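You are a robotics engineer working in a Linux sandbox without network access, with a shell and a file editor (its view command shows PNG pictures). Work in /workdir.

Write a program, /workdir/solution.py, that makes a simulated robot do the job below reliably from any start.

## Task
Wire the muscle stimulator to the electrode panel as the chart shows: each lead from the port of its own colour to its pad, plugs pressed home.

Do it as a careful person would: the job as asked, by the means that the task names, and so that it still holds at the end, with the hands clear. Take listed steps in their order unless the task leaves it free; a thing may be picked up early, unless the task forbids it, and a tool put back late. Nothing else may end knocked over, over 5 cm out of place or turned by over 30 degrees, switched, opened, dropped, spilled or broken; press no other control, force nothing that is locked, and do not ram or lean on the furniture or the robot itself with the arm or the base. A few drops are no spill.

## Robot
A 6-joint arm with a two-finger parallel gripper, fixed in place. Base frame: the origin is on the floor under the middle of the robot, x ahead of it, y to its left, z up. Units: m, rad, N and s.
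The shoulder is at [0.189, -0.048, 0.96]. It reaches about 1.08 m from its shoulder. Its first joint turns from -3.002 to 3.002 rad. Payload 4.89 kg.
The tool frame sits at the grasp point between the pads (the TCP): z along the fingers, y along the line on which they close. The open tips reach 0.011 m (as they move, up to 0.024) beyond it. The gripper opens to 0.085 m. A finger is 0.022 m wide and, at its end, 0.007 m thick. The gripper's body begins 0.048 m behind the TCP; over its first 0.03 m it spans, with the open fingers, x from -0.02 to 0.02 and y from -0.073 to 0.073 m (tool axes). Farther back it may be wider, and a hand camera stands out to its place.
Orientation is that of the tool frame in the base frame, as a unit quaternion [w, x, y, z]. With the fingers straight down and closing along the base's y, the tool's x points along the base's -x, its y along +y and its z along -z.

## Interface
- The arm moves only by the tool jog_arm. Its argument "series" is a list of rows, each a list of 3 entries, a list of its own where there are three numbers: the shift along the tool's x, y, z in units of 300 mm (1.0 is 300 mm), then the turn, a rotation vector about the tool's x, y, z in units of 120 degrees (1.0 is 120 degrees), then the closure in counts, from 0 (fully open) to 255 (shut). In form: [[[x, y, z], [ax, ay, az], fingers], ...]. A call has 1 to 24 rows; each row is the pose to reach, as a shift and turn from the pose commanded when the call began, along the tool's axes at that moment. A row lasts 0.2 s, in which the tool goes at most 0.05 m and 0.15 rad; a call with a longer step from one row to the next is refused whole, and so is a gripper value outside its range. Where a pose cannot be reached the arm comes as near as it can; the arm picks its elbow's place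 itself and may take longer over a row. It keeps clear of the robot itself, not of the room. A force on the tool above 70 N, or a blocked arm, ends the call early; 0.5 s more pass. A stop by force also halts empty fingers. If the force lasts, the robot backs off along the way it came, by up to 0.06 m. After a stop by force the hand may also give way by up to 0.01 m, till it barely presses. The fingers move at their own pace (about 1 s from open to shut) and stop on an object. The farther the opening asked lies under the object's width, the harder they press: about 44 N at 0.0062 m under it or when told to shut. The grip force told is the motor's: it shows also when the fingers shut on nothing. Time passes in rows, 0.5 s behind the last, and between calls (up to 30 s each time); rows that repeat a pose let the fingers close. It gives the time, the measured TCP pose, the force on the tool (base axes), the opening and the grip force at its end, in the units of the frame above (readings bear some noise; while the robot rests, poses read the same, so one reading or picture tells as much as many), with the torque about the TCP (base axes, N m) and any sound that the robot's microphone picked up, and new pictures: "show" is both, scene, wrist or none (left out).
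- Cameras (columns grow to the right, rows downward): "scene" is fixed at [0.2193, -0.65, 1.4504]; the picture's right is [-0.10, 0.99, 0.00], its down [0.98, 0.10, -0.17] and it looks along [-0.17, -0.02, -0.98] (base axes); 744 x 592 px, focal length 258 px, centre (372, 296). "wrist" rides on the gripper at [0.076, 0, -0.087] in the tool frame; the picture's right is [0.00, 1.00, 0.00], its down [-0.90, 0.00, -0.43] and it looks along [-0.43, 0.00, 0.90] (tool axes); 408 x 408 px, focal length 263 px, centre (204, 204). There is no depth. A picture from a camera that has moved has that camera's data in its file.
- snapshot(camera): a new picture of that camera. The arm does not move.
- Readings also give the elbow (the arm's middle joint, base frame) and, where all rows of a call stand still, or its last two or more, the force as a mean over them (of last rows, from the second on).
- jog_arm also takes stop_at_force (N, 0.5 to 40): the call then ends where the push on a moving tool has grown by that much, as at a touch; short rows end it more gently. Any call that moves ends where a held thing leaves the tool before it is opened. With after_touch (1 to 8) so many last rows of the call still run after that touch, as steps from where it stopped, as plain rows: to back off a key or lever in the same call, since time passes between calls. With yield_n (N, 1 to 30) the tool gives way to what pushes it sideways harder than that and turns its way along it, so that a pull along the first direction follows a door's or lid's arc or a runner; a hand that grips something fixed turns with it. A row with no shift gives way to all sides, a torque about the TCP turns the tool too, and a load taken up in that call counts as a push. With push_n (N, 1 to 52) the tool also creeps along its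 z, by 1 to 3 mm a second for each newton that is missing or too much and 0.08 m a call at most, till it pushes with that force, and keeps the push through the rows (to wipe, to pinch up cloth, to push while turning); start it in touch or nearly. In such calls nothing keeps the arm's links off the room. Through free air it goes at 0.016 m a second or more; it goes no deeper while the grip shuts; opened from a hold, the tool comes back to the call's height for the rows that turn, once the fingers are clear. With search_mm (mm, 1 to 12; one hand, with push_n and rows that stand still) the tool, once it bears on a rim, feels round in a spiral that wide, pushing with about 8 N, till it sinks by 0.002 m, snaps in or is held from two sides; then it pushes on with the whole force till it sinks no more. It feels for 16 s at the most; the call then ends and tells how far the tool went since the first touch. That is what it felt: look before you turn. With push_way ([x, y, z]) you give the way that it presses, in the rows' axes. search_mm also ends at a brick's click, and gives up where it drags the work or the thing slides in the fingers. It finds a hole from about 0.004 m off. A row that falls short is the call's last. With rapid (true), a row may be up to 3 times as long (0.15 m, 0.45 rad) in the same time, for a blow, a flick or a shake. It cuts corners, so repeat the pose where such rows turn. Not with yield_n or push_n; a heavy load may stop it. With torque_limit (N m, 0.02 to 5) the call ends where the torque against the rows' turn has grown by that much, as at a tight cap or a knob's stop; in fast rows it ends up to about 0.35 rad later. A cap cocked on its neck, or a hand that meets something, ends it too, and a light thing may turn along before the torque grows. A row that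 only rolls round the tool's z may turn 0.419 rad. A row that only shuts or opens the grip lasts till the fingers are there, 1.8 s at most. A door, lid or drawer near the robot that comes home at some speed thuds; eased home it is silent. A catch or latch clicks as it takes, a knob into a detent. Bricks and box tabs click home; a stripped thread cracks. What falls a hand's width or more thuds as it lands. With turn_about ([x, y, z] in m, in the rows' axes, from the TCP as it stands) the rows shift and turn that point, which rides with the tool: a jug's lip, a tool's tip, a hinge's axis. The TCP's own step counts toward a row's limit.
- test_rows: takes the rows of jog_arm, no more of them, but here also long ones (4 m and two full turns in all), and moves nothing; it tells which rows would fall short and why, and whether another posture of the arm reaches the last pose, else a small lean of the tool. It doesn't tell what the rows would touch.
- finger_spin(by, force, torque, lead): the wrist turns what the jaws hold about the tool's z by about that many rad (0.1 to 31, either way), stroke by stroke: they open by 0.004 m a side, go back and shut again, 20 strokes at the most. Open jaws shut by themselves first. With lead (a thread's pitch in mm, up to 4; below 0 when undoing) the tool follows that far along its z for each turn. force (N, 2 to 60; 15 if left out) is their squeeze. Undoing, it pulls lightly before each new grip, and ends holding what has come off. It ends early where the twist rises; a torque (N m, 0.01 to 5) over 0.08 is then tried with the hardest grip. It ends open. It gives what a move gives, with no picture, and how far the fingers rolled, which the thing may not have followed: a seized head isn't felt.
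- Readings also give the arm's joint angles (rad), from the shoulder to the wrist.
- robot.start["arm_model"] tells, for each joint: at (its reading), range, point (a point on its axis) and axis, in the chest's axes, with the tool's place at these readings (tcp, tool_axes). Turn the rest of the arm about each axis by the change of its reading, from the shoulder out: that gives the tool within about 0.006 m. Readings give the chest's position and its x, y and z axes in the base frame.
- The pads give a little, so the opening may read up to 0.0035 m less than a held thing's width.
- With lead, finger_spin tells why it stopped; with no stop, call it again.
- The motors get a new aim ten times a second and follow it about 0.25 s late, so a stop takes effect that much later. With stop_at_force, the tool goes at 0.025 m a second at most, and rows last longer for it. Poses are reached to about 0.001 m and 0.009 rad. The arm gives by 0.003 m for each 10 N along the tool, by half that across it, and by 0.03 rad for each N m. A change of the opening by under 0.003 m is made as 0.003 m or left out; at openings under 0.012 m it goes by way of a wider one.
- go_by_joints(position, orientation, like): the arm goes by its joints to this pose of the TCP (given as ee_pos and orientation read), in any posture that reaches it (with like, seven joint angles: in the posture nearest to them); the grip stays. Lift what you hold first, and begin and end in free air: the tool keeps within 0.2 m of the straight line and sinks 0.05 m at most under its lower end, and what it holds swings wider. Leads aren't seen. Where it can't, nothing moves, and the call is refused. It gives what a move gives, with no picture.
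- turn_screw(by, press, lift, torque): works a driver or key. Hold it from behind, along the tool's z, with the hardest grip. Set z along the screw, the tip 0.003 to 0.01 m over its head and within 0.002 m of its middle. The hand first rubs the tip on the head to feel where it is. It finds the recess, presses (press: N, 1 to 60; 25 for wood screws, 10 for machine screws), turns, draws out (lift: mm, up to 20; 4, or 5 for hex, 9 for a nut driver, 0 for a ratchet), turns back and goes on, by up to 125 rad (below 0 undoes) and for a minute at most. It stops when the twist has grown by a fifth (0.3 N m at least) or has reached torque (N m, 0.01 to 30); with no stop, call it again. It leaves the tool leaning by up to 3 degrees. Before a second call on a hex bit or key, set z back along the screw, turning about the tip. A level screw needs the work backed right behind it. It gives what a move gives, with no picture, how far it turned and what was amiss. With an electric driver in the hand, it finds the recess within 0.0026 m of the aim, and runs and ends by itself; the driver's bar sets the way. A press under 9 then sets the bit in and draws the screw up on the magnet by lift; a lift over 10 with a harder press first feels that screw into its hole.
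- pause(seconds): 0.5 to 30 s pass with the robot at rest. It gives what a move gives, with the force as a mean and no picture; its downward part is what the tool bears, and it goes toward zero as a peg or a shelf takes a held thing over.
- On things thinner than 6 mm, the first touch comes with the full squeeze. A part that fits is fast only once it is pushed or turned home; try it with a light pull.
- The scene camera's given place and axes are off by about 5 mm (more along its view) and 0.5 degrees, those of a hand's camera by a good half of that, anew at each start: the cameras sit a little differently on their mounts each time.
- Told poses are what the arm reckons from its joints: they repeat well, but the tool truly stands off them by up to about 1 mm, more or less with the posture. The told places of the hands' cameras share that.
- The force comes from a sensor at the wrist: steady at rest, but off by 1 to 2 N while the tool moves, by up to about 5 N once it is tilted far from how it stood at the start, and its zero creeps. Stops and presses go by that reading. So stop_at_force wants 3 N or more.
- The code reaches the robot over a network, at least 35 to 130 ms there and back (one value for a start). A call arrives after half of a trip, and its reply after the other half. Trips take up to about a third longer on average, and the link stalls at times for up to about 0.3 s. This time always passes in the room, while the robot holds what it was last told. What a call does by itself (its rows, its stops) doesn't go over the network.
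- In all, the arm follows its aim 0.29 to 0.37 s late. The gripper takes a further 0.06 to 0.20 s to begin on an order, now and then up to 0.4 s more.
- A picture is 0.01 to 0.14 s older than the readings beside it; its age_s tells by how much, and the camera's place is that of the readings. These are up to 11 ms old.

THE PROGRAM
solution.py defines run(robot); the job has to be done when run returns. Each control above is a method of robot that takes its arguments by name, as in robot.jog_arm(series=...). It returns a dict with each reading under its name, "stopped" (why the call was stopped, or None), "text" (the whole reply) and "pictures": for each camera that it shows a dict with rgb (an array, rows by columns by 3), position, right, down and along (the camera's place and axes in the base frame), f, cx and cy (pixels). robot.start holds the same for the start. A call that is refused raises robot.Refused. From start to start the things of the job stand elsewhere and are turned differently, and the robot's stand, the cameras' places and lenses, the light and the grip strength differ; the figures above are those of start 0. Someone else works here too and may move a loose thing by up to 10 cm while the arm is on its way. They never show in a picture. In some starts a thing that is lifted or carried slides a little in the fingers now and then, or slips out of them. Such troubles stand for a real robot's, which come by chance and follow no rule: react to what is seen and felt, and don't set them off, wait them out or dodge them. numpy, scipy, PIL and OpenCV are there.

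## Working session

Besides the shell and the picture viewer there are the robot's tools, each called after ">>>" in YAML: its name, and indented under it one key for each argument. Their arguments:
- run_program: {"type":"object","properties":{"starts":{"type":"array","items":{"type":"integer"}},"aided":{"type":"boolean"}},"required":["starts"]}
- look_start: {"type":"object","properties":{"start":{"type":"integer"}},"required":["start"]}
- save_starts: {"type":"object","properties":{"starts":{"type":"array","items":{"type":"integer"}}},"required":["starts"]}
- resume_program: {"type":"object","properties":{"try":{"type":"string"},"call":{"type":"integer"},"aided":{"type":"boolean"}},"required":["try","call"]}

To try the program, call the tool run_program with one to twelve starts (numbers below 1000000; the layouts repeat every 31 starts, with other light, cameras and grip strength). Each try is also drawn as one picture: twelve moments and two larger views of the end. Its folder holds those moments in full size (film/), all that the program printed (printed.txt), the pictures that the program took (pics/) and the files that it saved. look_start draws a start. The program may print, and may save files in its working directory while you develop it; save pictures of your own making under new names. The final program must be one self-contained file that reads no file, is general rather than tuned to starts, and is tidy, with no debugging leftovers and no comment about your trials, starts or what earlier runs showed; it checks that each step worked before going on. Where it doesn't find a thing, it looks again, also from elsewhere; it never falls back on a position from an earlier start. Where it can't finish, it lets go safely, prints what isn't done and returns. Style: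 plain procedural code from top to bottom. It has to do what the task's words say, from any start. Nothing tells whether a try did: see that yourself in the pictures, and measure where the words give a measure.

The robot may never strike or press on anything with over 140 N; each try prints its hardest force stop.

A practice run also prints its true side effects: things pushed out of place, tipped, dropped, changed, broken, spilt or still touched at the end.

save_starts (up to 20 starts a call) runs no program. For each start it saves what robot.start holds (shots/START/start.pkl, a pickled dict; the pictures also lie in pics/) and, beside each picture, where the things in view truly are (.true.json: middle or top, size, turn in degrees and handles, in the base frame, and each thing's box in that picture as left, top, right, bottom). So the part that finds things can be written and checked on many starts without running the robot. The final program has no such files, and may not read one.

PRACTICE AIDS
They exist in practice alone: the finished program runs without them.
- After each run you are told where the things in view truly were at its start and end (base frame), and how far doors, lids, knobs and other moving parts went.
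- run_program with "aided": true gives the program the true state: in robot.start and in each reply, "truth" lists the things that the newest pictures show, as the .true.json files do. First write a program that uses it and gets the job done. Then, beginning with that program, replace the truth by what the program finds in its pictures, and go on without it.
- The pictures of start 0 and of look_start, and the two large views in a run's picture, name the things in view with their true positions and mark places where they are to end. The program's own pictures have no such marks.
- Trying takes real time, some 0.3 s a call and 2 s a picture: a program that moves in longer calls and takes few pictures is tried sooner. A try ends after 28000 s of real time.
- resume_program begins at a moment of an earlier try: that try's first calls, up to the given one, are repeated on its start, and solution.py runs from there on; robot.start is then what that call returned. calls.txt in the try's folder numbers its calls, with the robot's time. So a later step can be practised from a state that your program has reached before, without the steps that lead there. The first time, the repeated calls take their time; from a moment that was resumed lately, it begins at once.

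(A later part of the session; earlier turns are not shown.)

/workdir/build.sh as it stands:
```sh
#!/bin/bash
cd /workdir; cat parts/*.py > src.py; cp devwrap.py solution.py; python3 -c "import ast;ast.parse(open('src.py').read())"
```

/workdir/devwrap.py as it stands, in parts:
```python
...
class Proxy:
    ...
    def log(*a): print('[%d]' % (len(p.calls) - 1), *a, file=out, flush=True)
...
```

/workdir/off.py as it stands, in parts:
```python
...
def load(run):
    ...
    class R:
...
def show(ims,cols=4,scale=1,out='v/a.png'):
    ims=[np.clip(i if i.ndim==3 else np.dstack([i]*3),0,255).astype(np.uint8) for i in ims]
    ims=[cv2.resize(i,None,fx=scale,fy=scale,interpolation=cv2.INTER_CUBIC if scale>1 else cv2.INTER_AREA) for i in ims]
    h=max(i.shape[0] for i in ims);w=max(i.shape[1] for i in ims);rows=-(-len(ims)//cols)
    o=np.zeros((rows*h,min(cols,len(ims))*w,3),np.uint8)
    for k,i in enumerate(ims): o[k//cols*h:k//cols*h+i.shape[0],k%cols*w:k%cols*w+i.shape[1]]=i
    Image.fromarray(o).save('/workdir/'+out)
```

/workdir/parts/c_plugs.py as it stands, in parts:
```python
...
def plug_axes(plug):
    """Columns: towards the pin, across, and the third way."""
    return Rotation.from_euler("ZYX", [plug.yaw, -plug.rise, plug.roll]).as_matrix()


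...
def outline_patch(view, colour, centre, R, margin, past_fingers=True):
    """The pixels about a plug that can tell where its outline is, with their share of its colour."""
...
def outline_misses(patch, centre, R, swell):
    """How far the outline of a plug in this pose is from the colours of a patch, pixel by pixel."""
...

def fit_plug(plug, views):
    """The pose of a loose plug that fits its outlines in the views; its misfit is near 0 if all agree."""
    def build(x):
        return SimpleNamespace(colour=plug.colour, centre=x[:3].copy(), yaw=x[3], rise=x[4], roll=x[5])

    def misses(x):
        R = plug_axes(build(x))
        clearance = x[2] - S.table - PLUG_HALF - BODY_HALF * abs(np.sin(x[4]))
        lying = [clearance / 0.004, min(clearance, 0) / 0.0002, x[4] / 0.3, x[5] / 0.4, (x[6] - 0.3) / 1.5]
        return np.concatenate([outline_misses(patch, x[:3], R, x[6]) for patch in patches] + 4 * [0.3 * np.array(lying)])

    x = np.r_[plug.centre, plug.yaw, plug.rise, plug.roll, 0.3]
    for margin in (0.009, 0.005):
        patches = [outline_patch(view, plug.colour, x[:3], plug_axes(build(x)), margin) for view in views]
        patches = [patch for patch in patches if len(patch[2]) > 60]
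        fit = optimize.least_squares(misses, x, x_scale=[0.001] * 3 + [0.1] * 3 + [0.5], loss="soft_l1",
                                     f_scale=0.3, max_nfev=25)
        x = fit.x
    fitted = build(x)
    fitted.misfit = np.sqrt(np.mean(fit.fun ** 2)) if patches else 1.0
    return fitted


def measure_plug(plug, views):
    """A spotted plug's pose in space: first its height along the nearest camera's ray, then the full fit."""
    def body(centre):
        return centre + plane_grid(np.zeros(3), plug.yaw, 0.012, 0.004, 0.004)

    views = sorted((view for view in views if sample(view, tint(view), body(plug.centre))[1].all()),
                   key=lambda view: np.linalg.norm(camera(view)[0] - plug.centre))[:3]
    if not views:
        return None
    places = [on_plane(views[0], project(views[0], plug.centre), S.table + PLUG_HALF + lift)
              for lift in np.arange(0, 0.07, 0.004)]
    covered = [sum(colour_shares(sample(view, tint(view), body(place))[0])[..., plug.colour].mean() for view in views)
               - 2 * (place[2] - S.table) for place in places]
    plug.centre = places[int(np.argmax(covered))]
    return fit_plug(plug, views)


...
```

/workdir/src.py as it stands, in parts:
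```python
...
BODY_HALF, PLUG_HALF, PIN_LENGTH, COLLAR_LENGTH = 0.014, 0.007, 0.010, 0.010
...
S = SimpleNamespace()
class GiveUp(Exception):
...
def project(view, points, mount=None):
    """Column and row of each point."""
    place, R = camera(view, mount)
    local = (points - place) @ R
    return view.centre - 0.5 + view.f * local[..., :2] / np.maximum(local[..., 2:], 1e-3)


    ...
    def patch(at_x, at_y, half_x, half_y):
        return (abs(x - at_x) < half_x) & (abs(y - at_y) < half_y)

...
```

```bash
cd /workdir && python3 - <<'E'
import re
p='parts/c_plugs.py'; s=open(p).read()
a=s.index("def fit_plug"); b=s.index("def measure_plug")
s=s[:a]+'''def fit_plug(plug, views):
    """The pose of a loose plug that fits its outlines in the views; its misfit is near 0 if all agree."""
    def build(x):
        height = S.table + PLUG_HALF + BODY_HALF * abs(np.sin(x[4])) + abs(x[2])
        return SimpleNamespace(colour=plug.colour, centre=np.r_[x[:2], height], yaw=x[3], rise=x[4], roll=x[5])

    def misses(x):
        posed = build(x)
        lying = [x[2] / 0.004, x[4] / 0.15, x[5] / 0.2, (x[6] - 0.5) / 0.5]
        return np.concatenate([outline_misses(patch, posed.centre, plug_axes(posed), x[6]) for patch in patches]
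                              + [0.4 * np.array(lying)])

    x = np.r_[plug.centre[:2], max(plug.centre[2] - S.table - PLUG_HALF, 0.001), plug.yaw, plug.rise, plug.roll, 0.5]
    for margin in (0.009, 0.005):
        patches = [outline_patch(view, plug.colour, build(x).centre, plug_axes(build(x)), margin) for view in views]
        patches = [patch for patch in patches if len(patch[2]) > 60]
        fit = optimize.least_squares(misses, x, x_scale=[0.001] * 3 + [0.1] * 3 + [0.5], loss="soft_l1", f_scale=0.3,
                                     bounds=([-np.inf, -np.inf, 0] + [-np.inf] * 4, np.inf), max_nfev=25)
        x = fit.x
    fitted = build(x)
    fitted.misfit = np.sqrt(np.mean(fit.fun[:-4] ** 2)) if patches else 1.0
    return fitted


'''.replace("abs(x[2])","x[2]")+s[b:]
open(p,'w').write(s)
E
./build.sh; python3 t2.py 2>&1 | sed 's/np.float64//g' | cut -c1-250 | grep -v -e option -e box -e 'lead [1-4]'
```

```text
   mount [-0.0018 -0.0008  0.0003 -0.0011  0.0008  0.0017] 0.739230122239741 0.1036334908688612
[np.int64(3), np.int64(2), np.int64(0), np.int64(4), np.int64(1)] [ 130.4869    2.1393   49.3903 -136.8752   22.9388] [0.4466 0.6401 0.655  0.5654 0.5959]
   plug (0, array([ 0.3103, -0.2413,  0.7468]), (1.58), (-0.0), (0.11), (0.1))
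   plug (0, array([ 0.3421, -0.7007,  0.747 ]), (-1.51), (-0.05), (-0.1), (0.08))
   plug (1, array([ 0.436 , -0.7159,  0.7463]), (-1.55), (-0.0), (0.11), (0.09))
   plug (1, array([ 0.4345, -0.2533,  0.7475]), (1.56), (-0.05), (-0.15), (0.07))
   plug (2, array([ 0.282 , -0.3513,  0.7463]), (1.88), (0.0), (0.12), (0.12))
   plug (2, array([ 0.4045, -0.7964,  0.7467]), (-1.34), (-0.0), (-0.04), (0.11))
   plug (3, array([ 0.2766, -0.6085,  0.7463]), (4.75), (-0.0), (-0.18), (0.11))
   plug (3, array([ 0.3587, -0.1695,  0.7463]), (1.77), (0.0), (-0.02), (0.08))
   plug (4, array([ 0.393 , -0.2449,  0.7469]), (1.58), (-0.02), (-0.06), (0.09))
   plug (4, array([ 0.3952, -0.7077,  0.7462]), (-1.59), (-0.0), (-0.1), (0.09))
t 2.606311321258545
[ 1.1  0.3 -0. ] [ 0.3 -0.3 -0.2] [-0.5 -0.3  0.5] [ 1.   1.1 -0.7] [ 1.5  1.6 -0.3] [ 0.  -0.3 -0.7] [-0.3 -0.5 -0.7] [ 1.6 -0.5 -0.7] [ 0.   0.1 -0.1] [ 0.2  0.3 -0.8]    lead 0 hidden 0.05
t 0.24841690063476562 4
   mount [-0.0032 -0.0014  0.0003  0.0031 -0.0034 -0.0004] 0.7395825007151454 0.08239326530416545
[np.int64(3), np.int64(2), np.int64(0), np.int64(4), np.int64(1)] [ 132.0312    1.9926   49.4236 -138.1747   24.0416] [0.4431 0.6342 0.6631 0.5819 0.6203]
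   plug (0, array([ 0.9477, -0.3098,  0.7468]), (0.14), (-0.0), (-0.05), (0.15))
   plug (0, array([ 0.4881, -0.3378,  0.747 ]), (3.09), (0.03), (-0.05), (0.12))
   plug (1, array([ 0.4382, -0.4121,  0.747 ]), (3.09), (-0.03), (0.07), (0.07))
   plug (1, array([ 0.9001, -0.4324,  0.7469]), (-0.04), (0.0), (-0.06), (0.12))
   plug (2, array([ 0.8934, -0.2711,  0.747 ]), (-0.01), (0.0), (0.0), (0.13))
   plug (2, array([ 0.4318, -0.2674,  0.7469]), (-3.15), (-0.0), (-0.26), (0.12))
   plug (3, array([ 0.8003, -0.2873,  0.7469]), (0.04), (-0.0), (0.02), (0.13))
   plug (3, array([ 0.3388, -0.3003,  0.7472]), (-3.13), (0.0), (-0.17), (0.11))
   plug (4, array([ 0.8471, -0.3932,  0.7473]), (-0.07), (0.0), (-0.02), (0.12))
   plug (4, array([ 0.3859, -0.3623,  0.7468]), (3.07), (-0.0), (-0.02), (0.09))
t 2.4060356616973877
[ 0.1  0.2 -0. ] [-1.3 -0.8 -0.2] [ 0.2 -0.1 -0. ] [-0.9 -0.4 -0.1] [-0.2 -0.4 -0.1] [-1.6 -0.1  0. ] [-0.2 -0.3  0.2] [-1.7 -0.3 -0.1] [-0.1 -0.3 -0.2] [-0.9 -0.2  0.3]    lead 0 hidden 0.05
t 0.2461690902709961 4
   mount [-0.0024 -0.0026 -0.0006  0.001   0.0001 -0.0001] 0.7402305670078582 0.05399834516938859
[np.int64(3), np.int64(2), np.int64(0), np.int64(4), np.int64(1)] [ 131.0349    1.9835   48.9601 -138.3548   23.3356] [0.4437 0.6445 0.6692 0.58   0.6326]
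   plug (0, array([ 0.45  , -0.4098,  0.7476]), (3.21), (0.0), (0.0), (0.12))
   plug (0, array([ 0.9036, -0.3317,  0.7475]), (6.47), (0.0), (0.09), (0.15))
   plug (1, array([ 0.8735, -0.4521,  0.7477]), (6.32), (-0.0), (-0.16), (0.09))
   plug (1, array([ 0.4113, -0.4665,  0.7475]), (3.18), (0.0), (0.12), (0.1))
   plug (2, array([ 0.7648, -0.3744,  0.7476]), (6.42), (-0.0), (0.03), (0.13))
   plug (2, array([ 0.3052, -0.3716,  0.748 ]), (3.11), (0.06), (-0.01), (0.11))
   plug (3, array([ 0.9074, -0.4128,  0.7478]), (6.09), (0.0), (0.04), (0.1))
   plug (3, array([ 0.4541, -0.3248,  0.7474]), (9.22), (-0.0), (-0.16), (0.11))
   plug (4, array([ 0.8386, -0.4111,  0.7474]), (6.27), (-0.01), (-0.03), (0.12))
   plug (4, array([ 0.3766, -0.4281,  0.7475]), (3.18), (0.02), (0.05), (0.1))
t 2.455228328704834
[-0.  -0.8  0.6] [-1.4 -0.7  0.5] [-0.5 -1.1  0.7] [ 0.3 -0.5  0.5] [ 1.2 -0.6  1. ] [-1.2 -1.4  0.6] [-1.6 -0.8  0.8] [-0.9 -0.8  0.4] [ 0.6 -1.1  0.5] [-0.4 -1.1  0.4]    lead 0 hidden 20.0
t 0.26642489433288574 4
```

>>> run_program:
  starts: [0]
  aided: true

```text
start 0: the program ran to its end; ended at 1102 s after 546 calls; force stops 0; side effects: none; picture: runs/009_start0/film.png
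truly, at the start (base frame, m): blue lead middle [0.328, -0.389, 0.743]; blue plug middle [0.359, -0.169, 0.747], turned -127.0 degrees; blue plug middle [0.275, -0.608, 0.747], turned -154.0 degrees; yellow lead middle [0.349, -0.573, 0.743]; yellow plug middle [0.282, -0.351, 0.747], turned -90.0 degrees; yellow plug middle [0.403, -0.798, 0.747], turned -19.0 degrees; green lead middle [0.318, -0.471, 0.745]; green plug middle [0.31, -0.241, 0.747], turned -51.0 degrees; green plug middle [0.341, -0.701, 0.747], turned -57.0 degrees; orange lead middle [0.394, -0.477, 0.743]; orange plug middle [0.393, -0.245, 0.747], turned -108.0 degrees; orange plug middle [0.395, -0.708, 0.747], turned -93.0 degrees; red lead middle [0.435, -0.485, 0.743]; red plug middle [0.435, -0.253, 0.747], turned -98.0 degrees; red plug middle [0.435, -0.717, 0.747], turned -106.0 degrees
truly, at the end (base frame, m): blue lead middle [0.328, -0.389, 0.743]; blue plug middle [0.359, -0.169, 0.747], turned -116.0 degrees; blue plug middle [0.275, -0.608, 0.747], turned -148.0 degrees; yellow lead middle [0.497, -0.517, 0.791]; yellow plug middle [0.531, -0.354, 0.8], turned 12.0 degrees; yellow plug middle [0.42, -0.702, 0.751], turned -143.0 degrees; green lead middle [0.545, -0.429, 0.844]; green plug middle [0.522, -0.266, 0.799], turned 0.0 degrees; green plug middle [0.518, -0.558, 0.787], turned -179.0 degrees; orange lead middle [0.603, -0.586, 0.861]; orange plug middle [0.54, -0.441, 0.799], turned 1.0 degrees; orange plug middle [0.564, -0.728, 0.787], turned -178.0 degrees; red lead middle [0.549, -0.484, 0.811]; red plug middle [0.526, -0.31, 0.8], turned 0.0 degrees; red plug middle [0.54, -0.643, 0.786], turned -179.0 degrees; muscle stimulator middle [0.539, -0.353, 0.762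], turned -84.0 degrees
chart: port 1 to pad D, port 2 to pad C, port 3 to pad A, port 4 to pad E, port 5 to pad B
```

```bash
cd /workdir && sed -i 's/def log(\*a): print(.\[%d\]. % (len(p.calls) - 1), \*a, file=out, flush=True)/def log(*a): print("[%d]" % (len(p.calls) - 1), " ".join(str(x) for x in a).replace("np.float64", "").replace("array", ""), file=out, flush=True)/' devwrap.py && grep -n "def log" devwrap.py; sed 's/np.float64//g; s/array//g' runs/009_start0/log.txt | grep -v -e ' plug (' -e option -e ' lead ' -e 'box [01] ' | cut -c1-200
```

```text
17:    def log(*a): print("[%d]" % (len(p.calls) - 1), " ".join(str(x) for x in a).replace("np.float64", "").replace("array", ""), file=out, flush=True)
[6] scan stimulator 0.91 [ 0.541 -0.354  0.775] 4.81
[6] scan panel 0.92 [ 0.546 -0.638  0.772] 4.63
[6] travel 0.1 1
[8] travel 0.1 1
[10] travel 0.1 1
[12] travel 0.1 1
[14] travel 0.1 1
[16] travel 0.1 1
[18] mount [-0.0019 -0.0007 -0.0001 -0.0012  0.0015  0.0011] 0.7395836095460021 0.10512888585548572
[18] travel 0.1 1
[20] PRINT chart: port 1 to pad D, port 2 to pad C, port 3 to pad A, port 4 to pad E, port 5 to pad B
[21] travel 0.1 1
[23] travel 0.1 1
[25] travel 0.0 1
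[27] travel 0.1 1
[29] CHOICE 4 (0, 4)
[30] travel 0.1 1
[32] refit [ 0.3941 -0.244   0.7466] 1.573 0.0 -0.06 0.11 True
[35] refit [ 0.3937 -0.2445  0.7467] 1.586 0.0 0.01 0.1 True
[37] down [ 0.0001  0.0003  0.0008  0.0017 -0.0026] [-1.5, -0.9, 0.2] None
[38] gap 0.0136 43.6 [-1.2, -1.2, 0.6]
[38] seat [-0.0066  0.0271  0.7885]
[40] held [-0.0064  0.0279  0.8462  0.0011  0.6307] 0.157
[40] approach -6.5 -0.0 2
[43] box (0.65, ([-0.0008,  0.0001,  0.    ]), [2, 3, 4])
[43] held [-0.0061  0.0286  0.8502  0.0003  0.2812] 0.22
[46] touch [ 0.0002 -0.0002 -0.0051  0.0019  0.0012] [-0.9, 1.2, 2.3] stopped in row 2: the force on the tool changed by as much as was asked; the commanded pose now lies on the row's line, as far alo
[47] pushed [-0.0017 -0.0006 -0.017   0.0154 -0.1071] -0.002 True stopped in row 5: it sank and bears again, or is held from two sides; the commanded pose is now the measured one 0.0136
[50] travel 0.1 1
[52] travel 0.1 1
[54] travel 0.1 1
[56] travel 0.1 1
[58] CHOICE 4 (1, np.int64(1))
[59] travel 0.2 1
[61] refit [ 0.3964 -0.7202  0.7467] -1.522 0.01 0.06 0.11 True
[64] refit [ 0.3968 -0.7199  0.747 ] -1.516 0.03 0.05 0.1 True
[66] down [-0.0003 -0.0002  0.0002 -6.2788  0.0017] [1.2, -0.3, -1.0] None
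[67] gap 0.0136 43.7 [1.4, -0.5, -1.1]
[67] seat [-0.006   0.0268  0.7841]
[69] held [-0.0068  0.0284  0.7813  0.      0.1445] 0.11
[69] approach 0.3 -0.0 2
[72] box (0.68, ([-0.0005,  0.    ,  0.    ]), [1, 2, 4])
[72] held [-0.0079  0.0306  0.7811  0.0005  0.1818] 0.117
[75] touch [ 0.0005  0.0004 -0.0081  0.0025 -0.0066] [0.7, 1.1, 3.1] stopped in row 2: the force on the tool changed by as much as was asked; the commanded pose now lies on the row's line, as far alon
[76] pushed [-0.0032  0.0008 -0.0155 -0.0071 -0.1614] -0.0005 False stopped in row 5: it sank and bears again, or is held from two sides; the commanded pose is now the measured one 0.0136
[78] box (0.69, ([-0.0003, -0.    ,  0.    ]), [1, 2, 4])
[78] held [-0.0083  0.0313  0.7718  0.0006  0.2619] 0.119
[81] touch [ 0.0003 -0.0002 -0.0061 -0.      0.0048] [0.2, 1.5, 2.8] stopped in row 2: the force on the tool changed by as much as was asked; the commanded pose now lies on the row's line, as far alon
[82] pushed [ 0.0018 -0.0008 -0.0174  0.0224 -0.067 ] -0.0024 True stopped in row 5: it sank and bears again, or is held from two sides; the commanded pose is now the measured one 0.0136
[85] travel 0.1 1
[87] travel 0.1 1
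[89] travel 0.0 1
[91] travel 0.0 1
[93] CHOICE 1 (0, 1)
[94] travel 0.1 1
[96] refit [ 0.4354 -0.2527  0.7466] 1.581 -0.0 0.02 0.12 True
[99] refit [ 0.4354 -0.2527  0.7467] 1.587 0.0 0.03 0.12 True
[101] down [-0.0002  0.0007 -0.0002  0.0026 -0.0059] [-1.1, -1.2, 0.5] None
[102] gap 0.0136 43.6 [-1.1, -1.3, 0.6]
[102] seat [-0.004   0.024   0.7904]
[104] held [-0.0048  0.0247  0.7843  0.0011  0.0946] 0.147
[104] approach -6.5 -0.0 2
[107] box (0.76, ([0.0014, 0.0002, 0.    ]), [0, 1, 2, 3])
[107] held [-0.0055  0.0268  0.7807  0.0009  0.2128] 0.142
[110] touch [ 0.0009 -0.0001 -0.007   0.0048 -0.0167] [2.6, 0.0, 3.0] stopped in row 2: the force on the tool changed by as much as was asked; the commanded pose now lies on the row's line, as far alo
[111] pushed [-0.0001 -0.0003 -0.0168  0.0118 -0.066 ] -0.0018 True stopped in row 5: it sank and bears again, or is held from two sides; the commanded pose is now the measured one 0.0136
[114] travel 0.1 1
[116] travel 0.1 1
[118] travel 0.0 1
[120] travel 0.1 1
[122] CHOICE 1 (1, np.int64(2))
[123] travel 0.1 1
[125] refit [ 0.4368 -0.6687  0.7473] 4.467 -0.05 0.05 0.09 True
[128] refit [ 0.4368 -0.6691  0.7474] 4.466 -0.06 0.04 0.09 True
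[130] down [ 0.      0.0003  0.0002 -0.005  -0.0022] [1.1, -1.0, -0.8] None
[131] gap 0.0136 43.8 [1.3, 0.0, -0.3]
[131] seat [-0.0018  0.025   0.9638]
[133] held [-0.0019  0.0254  0.9347 -0.0001 -0.5611] 0.089
[133] approach 0.3 -0.0 2
[136] box (0.72, ([ 0.0002, -0.0003,  0.    ]), [0, 2])
[136] held [-0.0012  0.0258  0.9272  0.0007 -0.8797] 0.144
[139] touch [ 0.0004 -0.0003 -0.0061  0.0011 -0.0037] [0.8, 1.3, 2.6] stopped in row 2: the force on the tool changed by as much as was asked; the commanded pose now lies on the row's line, as far alo
[140] pushed [-0.0021 -0.0006 -0.0173  0.0111 -0.0878] -0.0023 True stopped in row 5: it sank and bears again, or is held from two sides; the commanded pose is now the measured one 0.0136
[143] travel 0.1 1
[145] travel 0.1 1
[147] travel 0.1 1
[149] travel 0.0 1
[151] CHOICE 0 (0, 0)
[152] travel 0.1 1
[154] refit [ 0.3109 -0.2406  0.7494] 1.583 -0.02 0.02 0.08 True
[157] refit [ 0.3107 -0.2404  0.7468] 1.582 -0.02 0.03 0.09 True
[159] down [ 0.0003 -0.0001  0.0006  0.0025 -0.0008] [-1.0, -1.2, 1.1] None
[160] gap 0.0136 43.6 [-1.2, -1.7, 1.1]
[160] seat [-0.0041  0.0251  0.7866]
[162] held [-0.005   0.0266  0.7828  0.001  -0.2337] 0.14
[162] approach -5.8 -0.0 2
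[165] box (0.62, ([ 0.0006, -0.0004,  0.    ]), [0, 2])
[165] held [-0.0068  0.0302  0.7779  0.0002  0.1769] 0.18
[168] touch [-0.     -0.0002 -0.0066 -0.0008  0.0002] [0.7, 1.7, 2.7] stopped in row 2: the force on the tool changed by as much as was asked; the commanded pose now lies on the row's line, as far alo
[169] pushed [ 0.0004 -0.0037 -0.0091 -0.0011 -0.0143] 0.0059 False None 0.0136
[171] box (0.64, ([0.    , 0.0001, 0.    ]), [0, 2])
[171] held [-0.0078  0.0284  0.7158  0.0007 -0.4836] 0.209
[174] touch [-0.0003  0.     -0.009   0.0037 -0.0017] [0.5, 1.5, 3.6] stopped in row 2: the force on the tool changed by as much as was asked; the commanded pose now lies on the row's line, as far alo
[175] pushed [-0.0048 -0.0046 -0.0101 -0.002  -0.008 ] 0.0049 False None 0.0136
[177] box (0.62, ([-0.0001,  0.0004,  0.    ]), [0, 2])
[177] held [-0.0087  0.0282  0.768   0.0009 -0.3454] 0.183
[180] touch [ 0.0002  0.0002 -0.0073  0.0003 -0.0053] [1.1, 1.8, 4.3] stopped in row 2: the force on the tool changed by as much as was asked; the commanded pose now lies on the row's line, as far alo
[181] pushed [-0.006   0.0032 -0.0082  0.0236 -0.007 ] 0.0068 False None 0.0136
[183] box (0.61, ([-0.0001, -0.0001,  0.    ]), [0, 2])
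[183] held [-0.009   0.0281  0.7723  0.0006 -0.2424] 0.162
[186] touch [-0.0001 -0.0003 -0.0077 -0.0071 -0.001 ] [1.0, 1.5, 3.8] stopped in row 2: the force on the tool changed by as much as was asked; the commanded pose now lies on the row's line, as far alo
[187] pushed [-0.0048  0.0039 -0.0079  0.0118  0.0036] 0.0071 False None 0.0136
[187] FAILED
[193] travel 0.1 1
[195] travel 0.1 1
[197] travel 0.1 1
[199] travel 0.0 1
[201] CHOICE 0 (0, 0)
[202] travel 0.1 1
[204] refit [ 0.3006 -0.2177  0.7468] 2.083 -0.01 0.02 0.09 True
[207] refit [ 0.3005 -0.2181  0.7473] 2.085 -0.01 0.04 0.09 True
[209] down [ 0.0003  0.0004 -0.0001 -0.006   0.0036] [-0.3, -2.8, 0.4] None
[210] gap 0.0136 44.0 [-0.3, -2.6, 0.2]
[210] seat [-0.0039  0.0242  0.7822]
[212] held [-0.0044  0.0252  0.7724  0.0007 -0.2409] 0.147
[212] approach -5.8 -0.0 2
[215] box (0.62, ([-0.0001, -0.    ,  0.    ]), [0, 2])
[215] held [-0.0049  0.0272  0.852   0.0004 -0.0319] 0.174
[218] touch [ 0.0003 -0.0003 -0.0071 -0.0006 -0.0055] [0.3, 1.5, 3.0] stopped in row 2: the force on the tool changed by as much as was asked; the commanded pose now lies on the row's line, as far alo
[219] pushed [-0.0031  0.0001 -0.015  -0.0081 -0.154 ] -0.0 False stopped in row 5: it sank and bears again, or is held from two sides; the commanded pose is now the measured one 0.0136
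[221] box (0.6, ([0.0002, 0.    , 0.    ]), [0, 2])
[221] held [-0.0053  0.0279  0.8171  0.0005 -0.1373] 0.162
[224] touch [ 0.0006  0.0001 -0.0063  0.0003  0.0025] [0.9, 2.2, 3.1] stopped in row 2: the force on the tool changed by as much as was asked; the commanded pose now lies on the row's line, as far alo
[225] pushed [ 0.002  -0.0003 -0.0173  0.0047 -0.0673] -0.0023 True stopped in row 5: it sank and bears again, or is held from two sides; the commanded pose is now the measured one 0.0136
[228] travel 0.1 1
[230] travel 0.1 1
[232] travel 0.0 1
[234] travel 0.0 1
[236] CHOICE 0 (1, np.int64(3))
[237] travel 0.1 1
[239] refit [ 0.3529 -0.6182  0.7476] 4.289 -0.05 0.05 0.12 True
[242] refit [ 0.3531 -0.618   0.7477] 4.293 -0.07 0.05 0.12 True
[244] down [-0.0002  0.0001 -0.0001 -0.0002 -0.0044] [0.9, -1.3, -1.4] None
[245] gap 0.0136 44.0 [1.0, -1.3, -0.9]
[245] seat [-0.0057  0.0266  0.7913]
[247] held [-0.0068  0.0286  0.7976 -0.0003 -0.5659] 0.109
[247] approach 3.7 -0.0 2
[249] box (0.65, ([0.0012, 0.0005, 0.    ]), [0, 3])
[249] held [-0.0081  0.0312  0.7967  0.0006 -0.3454] 0.154
[252] touch [-0.      0.0001 -0.0062 -0.0034 -0.0044] [0.4, 2.1, 3.8] stopped in row 2: the force on the tool changed by as much as was asked; the commanded pose now lies on the row's line, as far alo
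[253] pushed [-0.0015  0.0017 -0.0072  0.0195  0.002 ] 0.0078 False None 0.0136
[255] box (0.64, ([-0.0006, -0.0002,  0.    ]), [0, 3])
[255] held [-0.0093  0.0309  0.7753  0.0004 -0.2084] 0.131
[258] touch [ 0.0001 -0.0006 -0.0063  0.0037 -0.0024] [0.8, 1.5, 3.7] stopped in row 2: the force on the tool changed by as much as was asked; the commanded pose now lies on the row's line, as far alo
[259] pushed [ 0.0052 -0.0033 -0.0097 -0.0374 -0.0104] 0.0053 False None 0.0136
[261] box (0.65, ([0.0004, 0.0002, 0.    ]), [0, 3])
[261] held [-0.01    0.0294  0.7716  0.0004 -0.8906] 0.156
[264] touch [ 0.     -0.0002 -0.0081  0.0008 -0.0017] [1.8, 1.6, 3.3] stopped in row 2: the force on the tool changed by as much as was asked; the commanded pose now lies on the row's line, as far alo
[265] pushed [-0.0066 -0.0011 -0.0104 -0.0027 -0.0079] 0.0046 False None 0.0136
[267] box (0.65, ([0.0002, 0.0001, 0.    ]), [0, 3])
[267] held [-0.01    0.029   0.7737  0.0007 -0.8195] 0.205
[270] touch [-0.0006  0.0008 -0.0101 -0.0015 -0.0035] [1.7, 0.2, 3.6] stopped in row 2: the force on the tool changed by as much as was asked; the commanded pose now lies on the row's line, as far alo
[271] pushed [ 0.0006  0.0073 -0.0102 -0.0008  0.0029] 0.0048 False None 0.0136
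[271] FAILED
[276] travel 0.1 1
[278] travel 0.1 1
[280] travel 0.1 1
[282] travel 0.0 1
[284] CHOICE 0 (1, np.int64(3))
[285] travel 0.1 1
[287] refit [ 0.3524 -0.6235  0.7476] 4.096 -0.04 0.05 0.12 True
[290] refit [ 0.3523 -0.6236  0.7475] 4.097 -0.03 0.03 0.11 True
[292] down [ 0.0003 -0.      0.      0.0003  0.0067] [0.9, -1.6, -2.1] None
[293] gap 0.0136 43.8 [1.3, -1.5, -1.7]
[293] seat [-0.0058  0.0267  0.7798]
[295] held [-0.0067  0.028   0.7858 -0.0001 -0.6957] 0.141
[295] approach 5.8 -0.0 2
[297] box (0.65, ([-0.0003, -0.0002,  0.    ]), [0, 3])
[297] held [-0.0069  0.0296  0.7789  0.0005 -0.5172] 0.152
[300] touch [ 0.0005 -0.0004 -0.0086 -0.0015 -0.0007] [-0.3, 1.3, 3.2] stopped in row 2: the force on the tool changed by as much as was asked; the commanded pose now lies on the row's line, as far al
[301] pushed [-0.001  -0.0006 -0.0178  0.0136 -0.101 ] -0.0028 True stopped in row 5: it sank and bears again, or is held from two sides; the commanded pose is now the measured one 0.0136
[304] travel 0.1 1
[306] travel 0.1 1
[308] travel 0.0 1
[310] travel 0.0 1
[312] CHOICE 2 (0, 2)
[313] travel 0.1 1
[315] refit [ 0.2829 -0.3506  0.7467] 1.89 -0.0 0.04 0.12 True
[318] refit [ 0.2829 -0.3506  0.7467] 1.889 -0.01 0.03 0.11 True
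[320] down [-0.0006  0.0002  0.0001  0.0017 -0.0023] [-0.5, -0.9, 0.7] None
[321] gap 0.0136 44.0 [-0.8, -1.5, 0.9]
[321] seat [-0.0041  0.0244  0.7881]
[323] held [-0.0045  0.025   0.7852  0.0007  0.3356] 0.145
[323] approach 7.9 0.2 2
[326] box (0.62, ([-0.0019, -0.0013,  0.    ]), [0, 2, 3])
[326] held [-0.0044  0.0266  0.7814  0.0004  0.1518] 0.155
[329] touch [ 0.0008 -0.     -0.0065  0.0008 -0.0041] [0.0, 2.5, 2.9] stopped in row 2: the force on the tool changed by as much as was asked; the commanded pose now lies on the row's line, as far alo
[330] pushed [-0.0012 -0.0002 -0.017   0.0067 -0.0766] -0.002 True stopped in row 5: it sank and bears again, or is held from two sides; the commanded pose is now the measured one 0.0136
[333] travel 0.1 1
[335] travel 0.1 1
[337] travel 0.1 1
[339] travel 0.0 1
[341] CHOICE 2 (1, np.int64(0))
[342] travel 0.2 1
[344] refit [ 0.4147 -0.7039  0.7488] 4.327 -0.1 0.15 0.11 True
[347] refit [ 0.4147 -0.7043  0.7479] 4.322 -0.04 0.11 0.1 True
[349] down [-0.0003 -0.0006  0.0002 -0.0017  0.0072] [1.3, -1.2, -0.3] None
[350] gap 0.0139 43.8 [1.4, -0.8, -0.3]
[350] seat [-0.0045  0.024   0.7786]
[352] held [-0.0072  0.0289  0.7818 -0.0002  0.2937] 0.105
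[352] approach 35.6 0.6 2
[354] box (0.51, ([ 0.0015, -0.0009,  0.    ]), [0])
[354] held [-0.0074  0.03    0.7819  0.0004  0.177 ] 0.184
[357] touch [-0.0002 -0.0001 -0.0066  0.0015 -0.0036] [-0.2, 0.9, 4.3] stopped in row 2: the force on the tool changed by as much as was asked; the commanded pose now lies on the row's line, as far al
[358] pushed [-0.0006 -0.0033 -0.0087  0.0406 -0.0132] 0.0063 False None 0.0136
[360] box (0.49, ([-0.002 ,  0.0003,  0.    ]), [])
[360] held [-0.0091  0.0293  0.7809  0.0004  0.5709] 0.173
[363] touch [-0.0004  0.0003 -0.0065  0.0006  0.0046] [0.0, 1.1, 3.7] stopped in row 2: the force on the tool changed by as much as was asked; the commanded pose now lies on the row's line, as far alo
[364] pushed [-0.0003 -0.006  -0.0085  0.0329 -0.0063] 0.0065 False None 0.0136
[366] box (0.5, ([0., 0., 0.]), [])
[366] held [-0.01    0.0288  0.7789  0.0002  0.197 ] 0.152
[369] touch [ 0.0002 -0.0004 -0.0074 -0.0053 -0.0077] [0.6, 1.1, 3.9] stopped in row 2: the force on the tool changed by as much as was asked; the commanded pose now lies on the row's line, as far alo
[370] pushed [-0.0071 -0.0003 -0.0078 -0.0093 -0.0032] 0.0072 False None 0.0136
[372] box (0.47, ([0.002 , 0.0001, 0.    ]), [])
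[372] held [-0.0101  0.0289  0.785   0.0005  0.2477] 0.158
[375] touch [ 0.     -0.0004 -0.0074  0.0033 -0.0002] [-0.7, 1.3, 4.1] stopped in row 2: the force on the tool changed by as much as was asked; the commanded pose now lies on the row's line, as far al
[376] pushed [ 0.0011  0.0062 -0.0075  0.0034  0.0058] 0.0075 False None 0.0136
[376] FAILED
[382] travel 0.1 1
[384] travel 0.1 1
[386] travel 0.1 1
[388] travel 0.0 1
[390] CHOICE 2 (1, np.int64(0))
[391] travel 0.1 1
[393] refit [ 0.4174 -0.6999  0.7469] 3.931 -0.02 0.06 0.12 True
[396] refit [ 0.4172 -0.7002  0.7468] 3.928 -0.02 0.05 0.11 True
[398] down [-0.0004 -0.0002 -0.0001 -0.0013  0.0036] [0.9, -1.8, -0.9] None
[399] gap 0.0136 43.9 [0.9, -2.0, -1.2]
[399] seat [-0.0021  0.0243  0.9572]
[401] held [-0.0025  0.0253  0.7955  0.     -0.4671] 0.11
[401] approach 37.6 0.4 2
[403] box None
[403] FAILED
[408] travel 0.1 1
[410] travel 0.1 1
[412] travel 0.1 1
[414] travel 0.0 1
[416] CHOICE 2 (1, np.int64(0))
[417] travel 0.1 1
[419] refit [ 0.4181 -0.7005  0.7469] 3.87 -0.02 0.06 0.11 True
[422] refit [ 0.4179 -0.7008  0.7469] 3.875 -0.02 0.05 0.1 True
[424] down [ 0.0001 -0.0001  0.0006 -0.0028  0.0073] [0.1, -1.4, -0.9] None
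[425] gap 0.0136 43.3 [0.4, -1.2, -1.2]
[425] seat [-0.0022  0.0252  0.9535]
[427] held [-0.0026  0.0262  0.8105 -0.0001 -0.3248] 0.107
[427] approach 36.6 0.6 2
[429] box None
[429] FAILED
[434] travel 0.1 1
[436] travel 0.1 1
[438] travel 0.1 1
[440] travel 0.0 1
[442] CHOICE 2 (1, np.int64(0))
[443] travel 0.1 1
[445] refit [ 0.4188 -0.7001  0.7475] 3.841 -0.07 0.05 0.11 True
[448] refit [ 0.4187 -0.7004  0.7475] 3.844 -0.07 0.05 0.1 True
[450] down [ 0.0001 -0.0004 -0.0002  0.0011  0.0023] [0.5, -1.4, -1.2] None
[451] gap 0.0136 43.7 [0.9, -1.1, -0.7]
[451] seat [-0.002   0.0242  0.9589]
[453] held [-0.0023  0.025   0.8024 -0.0001 -0.3575] 0.108
[453] approach 37.4 0.6 2
[455] box None
[455] FAILED
[460] travel 0.1 1
[462] travel 0.1 1
[464] travel 0.0 1
[466] travel 0.0 1
[468] CHOICE 2 (1, np.int64(0))
[469] travel 0.1 1
[471] refit [ 0.4184 -0.7005  0.7497] 3.83 -0.23 0.04 0.1 True
[474] refit [ 0.4183 -0.7005  0.7497] 3.829 -0.23 0.02 0.1 True
[476] down [-0.      0.0005 -0.0002 -0.0008 -0.0037] [0.5, -1.4, -0.4] None
[477] gap 0.0136 43.2 [0.6, -1.4, -0.6]
[477] seat [-0.0032  0.0241  0.8745]
[479] held [-0.0038  0.0253  0.7883  0.     -0.2029] 0.136
[479] approach 37.4 0.6 2
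[481] box None
[481] FAILED
[486] travel 0.1 1
[488] travel 0.1 1
[490] travel 0.0 1
[492] travel 0.0 1
[494] CHOICE 2 (1, np.int64(0))
[495] travel 0.1 1
[497] refit [ 0.4193 -0.7001  0.7503] 3.8 -0.27 0.04 0.11 True
[500] refit [ 0.4191 -0.7002  0.7501] 3.804 -0.26 0.04 0.1 True
[502] down [-0.0003 -0.0002  0.0004 -0.003  -0.0033] [0.6, -1.8, -1.3] None
[503] gap 0.0136 43.8 [0.5, -1.1, -1.2]
[503] seat [-0.0049  0.024   0.7819]
[505] held [-0.0052  0.025   0.7621 -0.0001  0.0153] 0.129
[505] approach 38.3 0.6 2
[507] box None
[507] FAILED
[512] travel 0.1 1
[514] travel 0.1 1
[516] travel 0.1 1
[518] travel 0.0 1
[520] CHOICE 2 (1, np.int64(0))
[521] travel 0.1 1
[523] refit [ 0.4194 -0.7004  0.7503] 3.795 -0.27 0.03 0.1 True
[526] refit [ 0.4192 -0.7006  0.7508] 3.798 -0.23 0.01 0.1 True
[528] down [-0.0002 -0.0007 -0.0004 -0.0049  0.0033] [0.7, -1.8, -1.2] None
[529] gap 0.0136 43.4 [0.6, -2.0, -0.4]
[529] seat [-0.0048  0.0233  0.7816]
[531] held [-0.0056  0.0249  0.771  -0.0001 -0.0068] 0.129
[531] approach 37.7 0.6 2
[533] box None
[533] FAILED
[538] travel 0.1 1
[540] travel 0.1 1
[542] travel 0.0 1
[544] travel 0.0 1
[546] FILLED 7
[546] real time 1415 cpu 63
```

View /workdir/runs/009_start0/film.png

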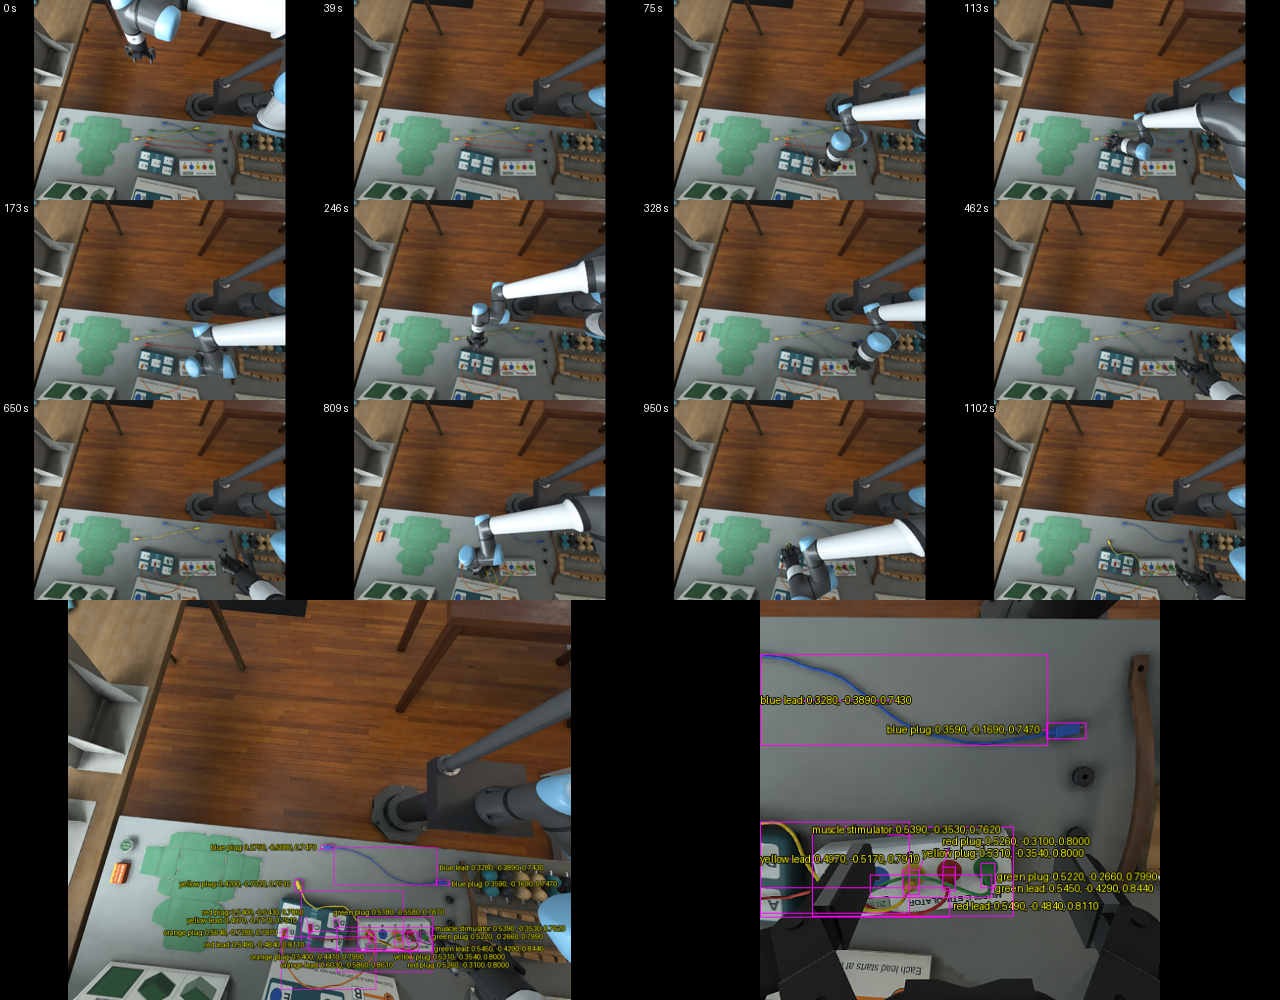

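```bash
cd /workdir && cat > t4.py <<'E'
from off import *
import sys,re
run=sys.argv[1]; calls,V=load(run)
L=open(f'runs/{run}/log.txt').read().replace('np.float64','').replace('array','')
m=re.search(r'mount \[([^\]]*)\] (\S+)',L); S.mount=np.array(m.group(1).split(),float); S.table=float(m.group(2))
ims=[]
for mm in re.finditer(r'\[(\d+)\] held \[([^\]]*)\] (\S+)',L):
    i=int(mm.group(1)); v=V[i]; x=np.array(mm.group(2).split(),float); place,R=v.tool
    ts=[t for t in v.truth if 'plug' in t['name']]
    if not ts: continue
    t=min(ts,key=lambda t:np.linalg.norm(np.array(t['centre'])-place)); c=R.T@(np.array(t['centre'])-place)
    print(i,t['name'],'true',(c*1000).round(1),'fit',(x[[0,3,1]]*1000).round(1),round(x[2],2),mm.group(3))
    if str(i) in sys.argv[2:]:
        im=v.rgb.copy(); way=np.array([np.sin(x[2]),0,np.cos(x[2])]); RR=R@np.column_stack([way,[0,1,0],np.cross(way,[0,1,0])])
        im=cv2.resize(im,None,fx=2,fy=2,interpolation=cv2.INTER_CUBIC)
        for q in itertools.product((-1,1),repeat=3):
            p=project(v,place+R@x[[0,3,1]]+RR@(np.array(q)*[.014,.007,.007])); cv2.circle(im,tuple((2*p+.5).round().astype(int).tolist()),1,(255,255,255),-1)
        p=project(v,place+R@x[[0,3,1]]+RR[:,0]*.024); cv2.circle(im,tuple((2*p+.5).round().astype(int).tolist()),2,(255,0,255),-1)
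        ims.append(im[200:720,150:670])
print(t)
if ims: show(ims,3,1)
E
python3 t4.py 009_start0 43 162 165 249 354 403
```

```text
40 orange plug true [-6.1  0.1 26.7] fit [-6.4  1.1 27.9] 0.85 0.157
43 orange plug true [-5.7 -0.8 27.5] fit [-6.1  0.3 28.6] 0.85 0.22
69 orange plug true [-5.4  0.5 27. ] fit [-6.8  0.  28.4] 0.78 0.11
72 orange plug true [-5.8 -0.3 26.7] fit [-7.9  0.5 30.6] 0.78 0.117
78 orange plug true [-6.2 -0.6 26.5] fit [-8.3  0.6 31.3] 0.77 0.119
104 red plug true [-5.  -0.3 23.7] fit [-4.8  1.1 24.7] 0.78 0.147
107 red plug true [-3.8 -0.6 24. ] fit [-5.5  0.9 26.8] 0.78 0.142
133 red plug true [-1.3  0.7 26.4] fit [-1.9 -0.1 25.4] 0.93 0.089
136 red plug true [-2.1 -0.3 25.1] fit [-1.2  0.7 25.8] 0.93 0.144
162 green plug true [-4.2  0.  25.5] fit [-5.   1.  26.6] 0.78 0.14
165 green plug true [-4.3 -0.7 25. ] fit [-6.8  0.2 30.2] 0.78 0.18
171 green plug true [-3.  -0.9 23.2] fit [-7.8  0.7 28.4] 0.72 0.209
177 green plug true [-3.3 -0.4 22.3] fit [-8.7  0.9 28.2] 0.77 0.183
183 green plug true [-3.1 -0.5 22.1] fit [-9.   0.6 28.1] 0.77 0.162
212 green plug true [-4.2 -0.4 24.2] fit [-4.4  0.7 25.2] 0.77 0.147
215 green plug true [-4.1 -0.2 25.1] fit [-4.9  0.4 27.2] 0.85 0.174
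221 green plug true [-3.3 -0.8 24.5] fit [-5.3  0.5 27.9] 0.82 0.162
247 green plug true [-4.8  0.5 28.1] fit [-6.8 -0.3 28.6] 0.8 0.109
249 green plug true [-5.7 -0.8 27.6] fit [-8.1  0.6 31.2] 0.8 0.154
255 green plug true [-6.2 -0.6 26. ] fit [-9.3  0.4 30.9] 0.78 0.131
261 green plug true [-5.4 -0.5 25.6] fit [-10.    0.4  29.4] 0.77 0.156
267 green plug true [-5.1 -0.4 24.2] fit [-10.    0.7  29. ] 0.77 0.205
295 green plug true [-5.8  0.4 27.6] fit [-6.7 -0.1 28. ] 0.79 0.141
297 green plug true [-6.  -0.7 27.2] fit [-6.9  0.5 29.6] 0.78 0.152
323 yellow plug true [-4.  -0.2 24.9] fit [-4.5  0.7 25. ] 0.79 0.145
326 yellow plug true [-3.4 -0.5 23.7] fit [-4.4  0.4 26.6] 0.78 0.155
352 yellow plug true [-3.3 -0.1 25.6] fit [-7.2 -0.2 28.9] 0.78 0.105
354 yellow plug true [-4.5 -0.1 24.7] fit [-7.4  0.4 30. ] 0.78 0.184
360 yellow plug true [-4.   0.4 23.3] fit [-9.1  0.4 29.3] 0.78 0.173
366 yellow plug true [-4.  -0.4 22.5] fit [-10.    0.2  28.8] 0.78 0.152
372 yellow plug true [-4.2  0.1 21.9] fit [-10.1   0.5  28.9] 0.78 0.158
401 yellow plug true [-1.2 -0.1 25.3] fit [-2.5  0.  25.3] 0.8 0.11
427 yellow plug true [-0.8 -0.4 25.9] fit [-2.6 -0.1 26.2] 0.81 0.107
453 yellow plug true [-0.7  0.1 24.4] fit [-2.3 -0.1 25. ] 0.8 0.108
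479 yellow plug true [-2.2  0.2 24.7] fit [-3.8  0.  25.3] 0.79 0.136
505 yellow plug true [-3.6 -0.1 24.7] fit [-5.2 -0.1 25. ] 0.76 0.129
531 yellow plug true [-4.7 -0.3 24.8] fit [-5.6 -0.1 24.9] 0.77 0.129
{'name': 'yellow plug', 'centre': [0.419, -0.702, 0.81], 'size': [0.014, 0.014, 0.048], 'yaw': -144.0, 'tilt': 76, 'foot_top_z': [0.798, 0.823]}
```

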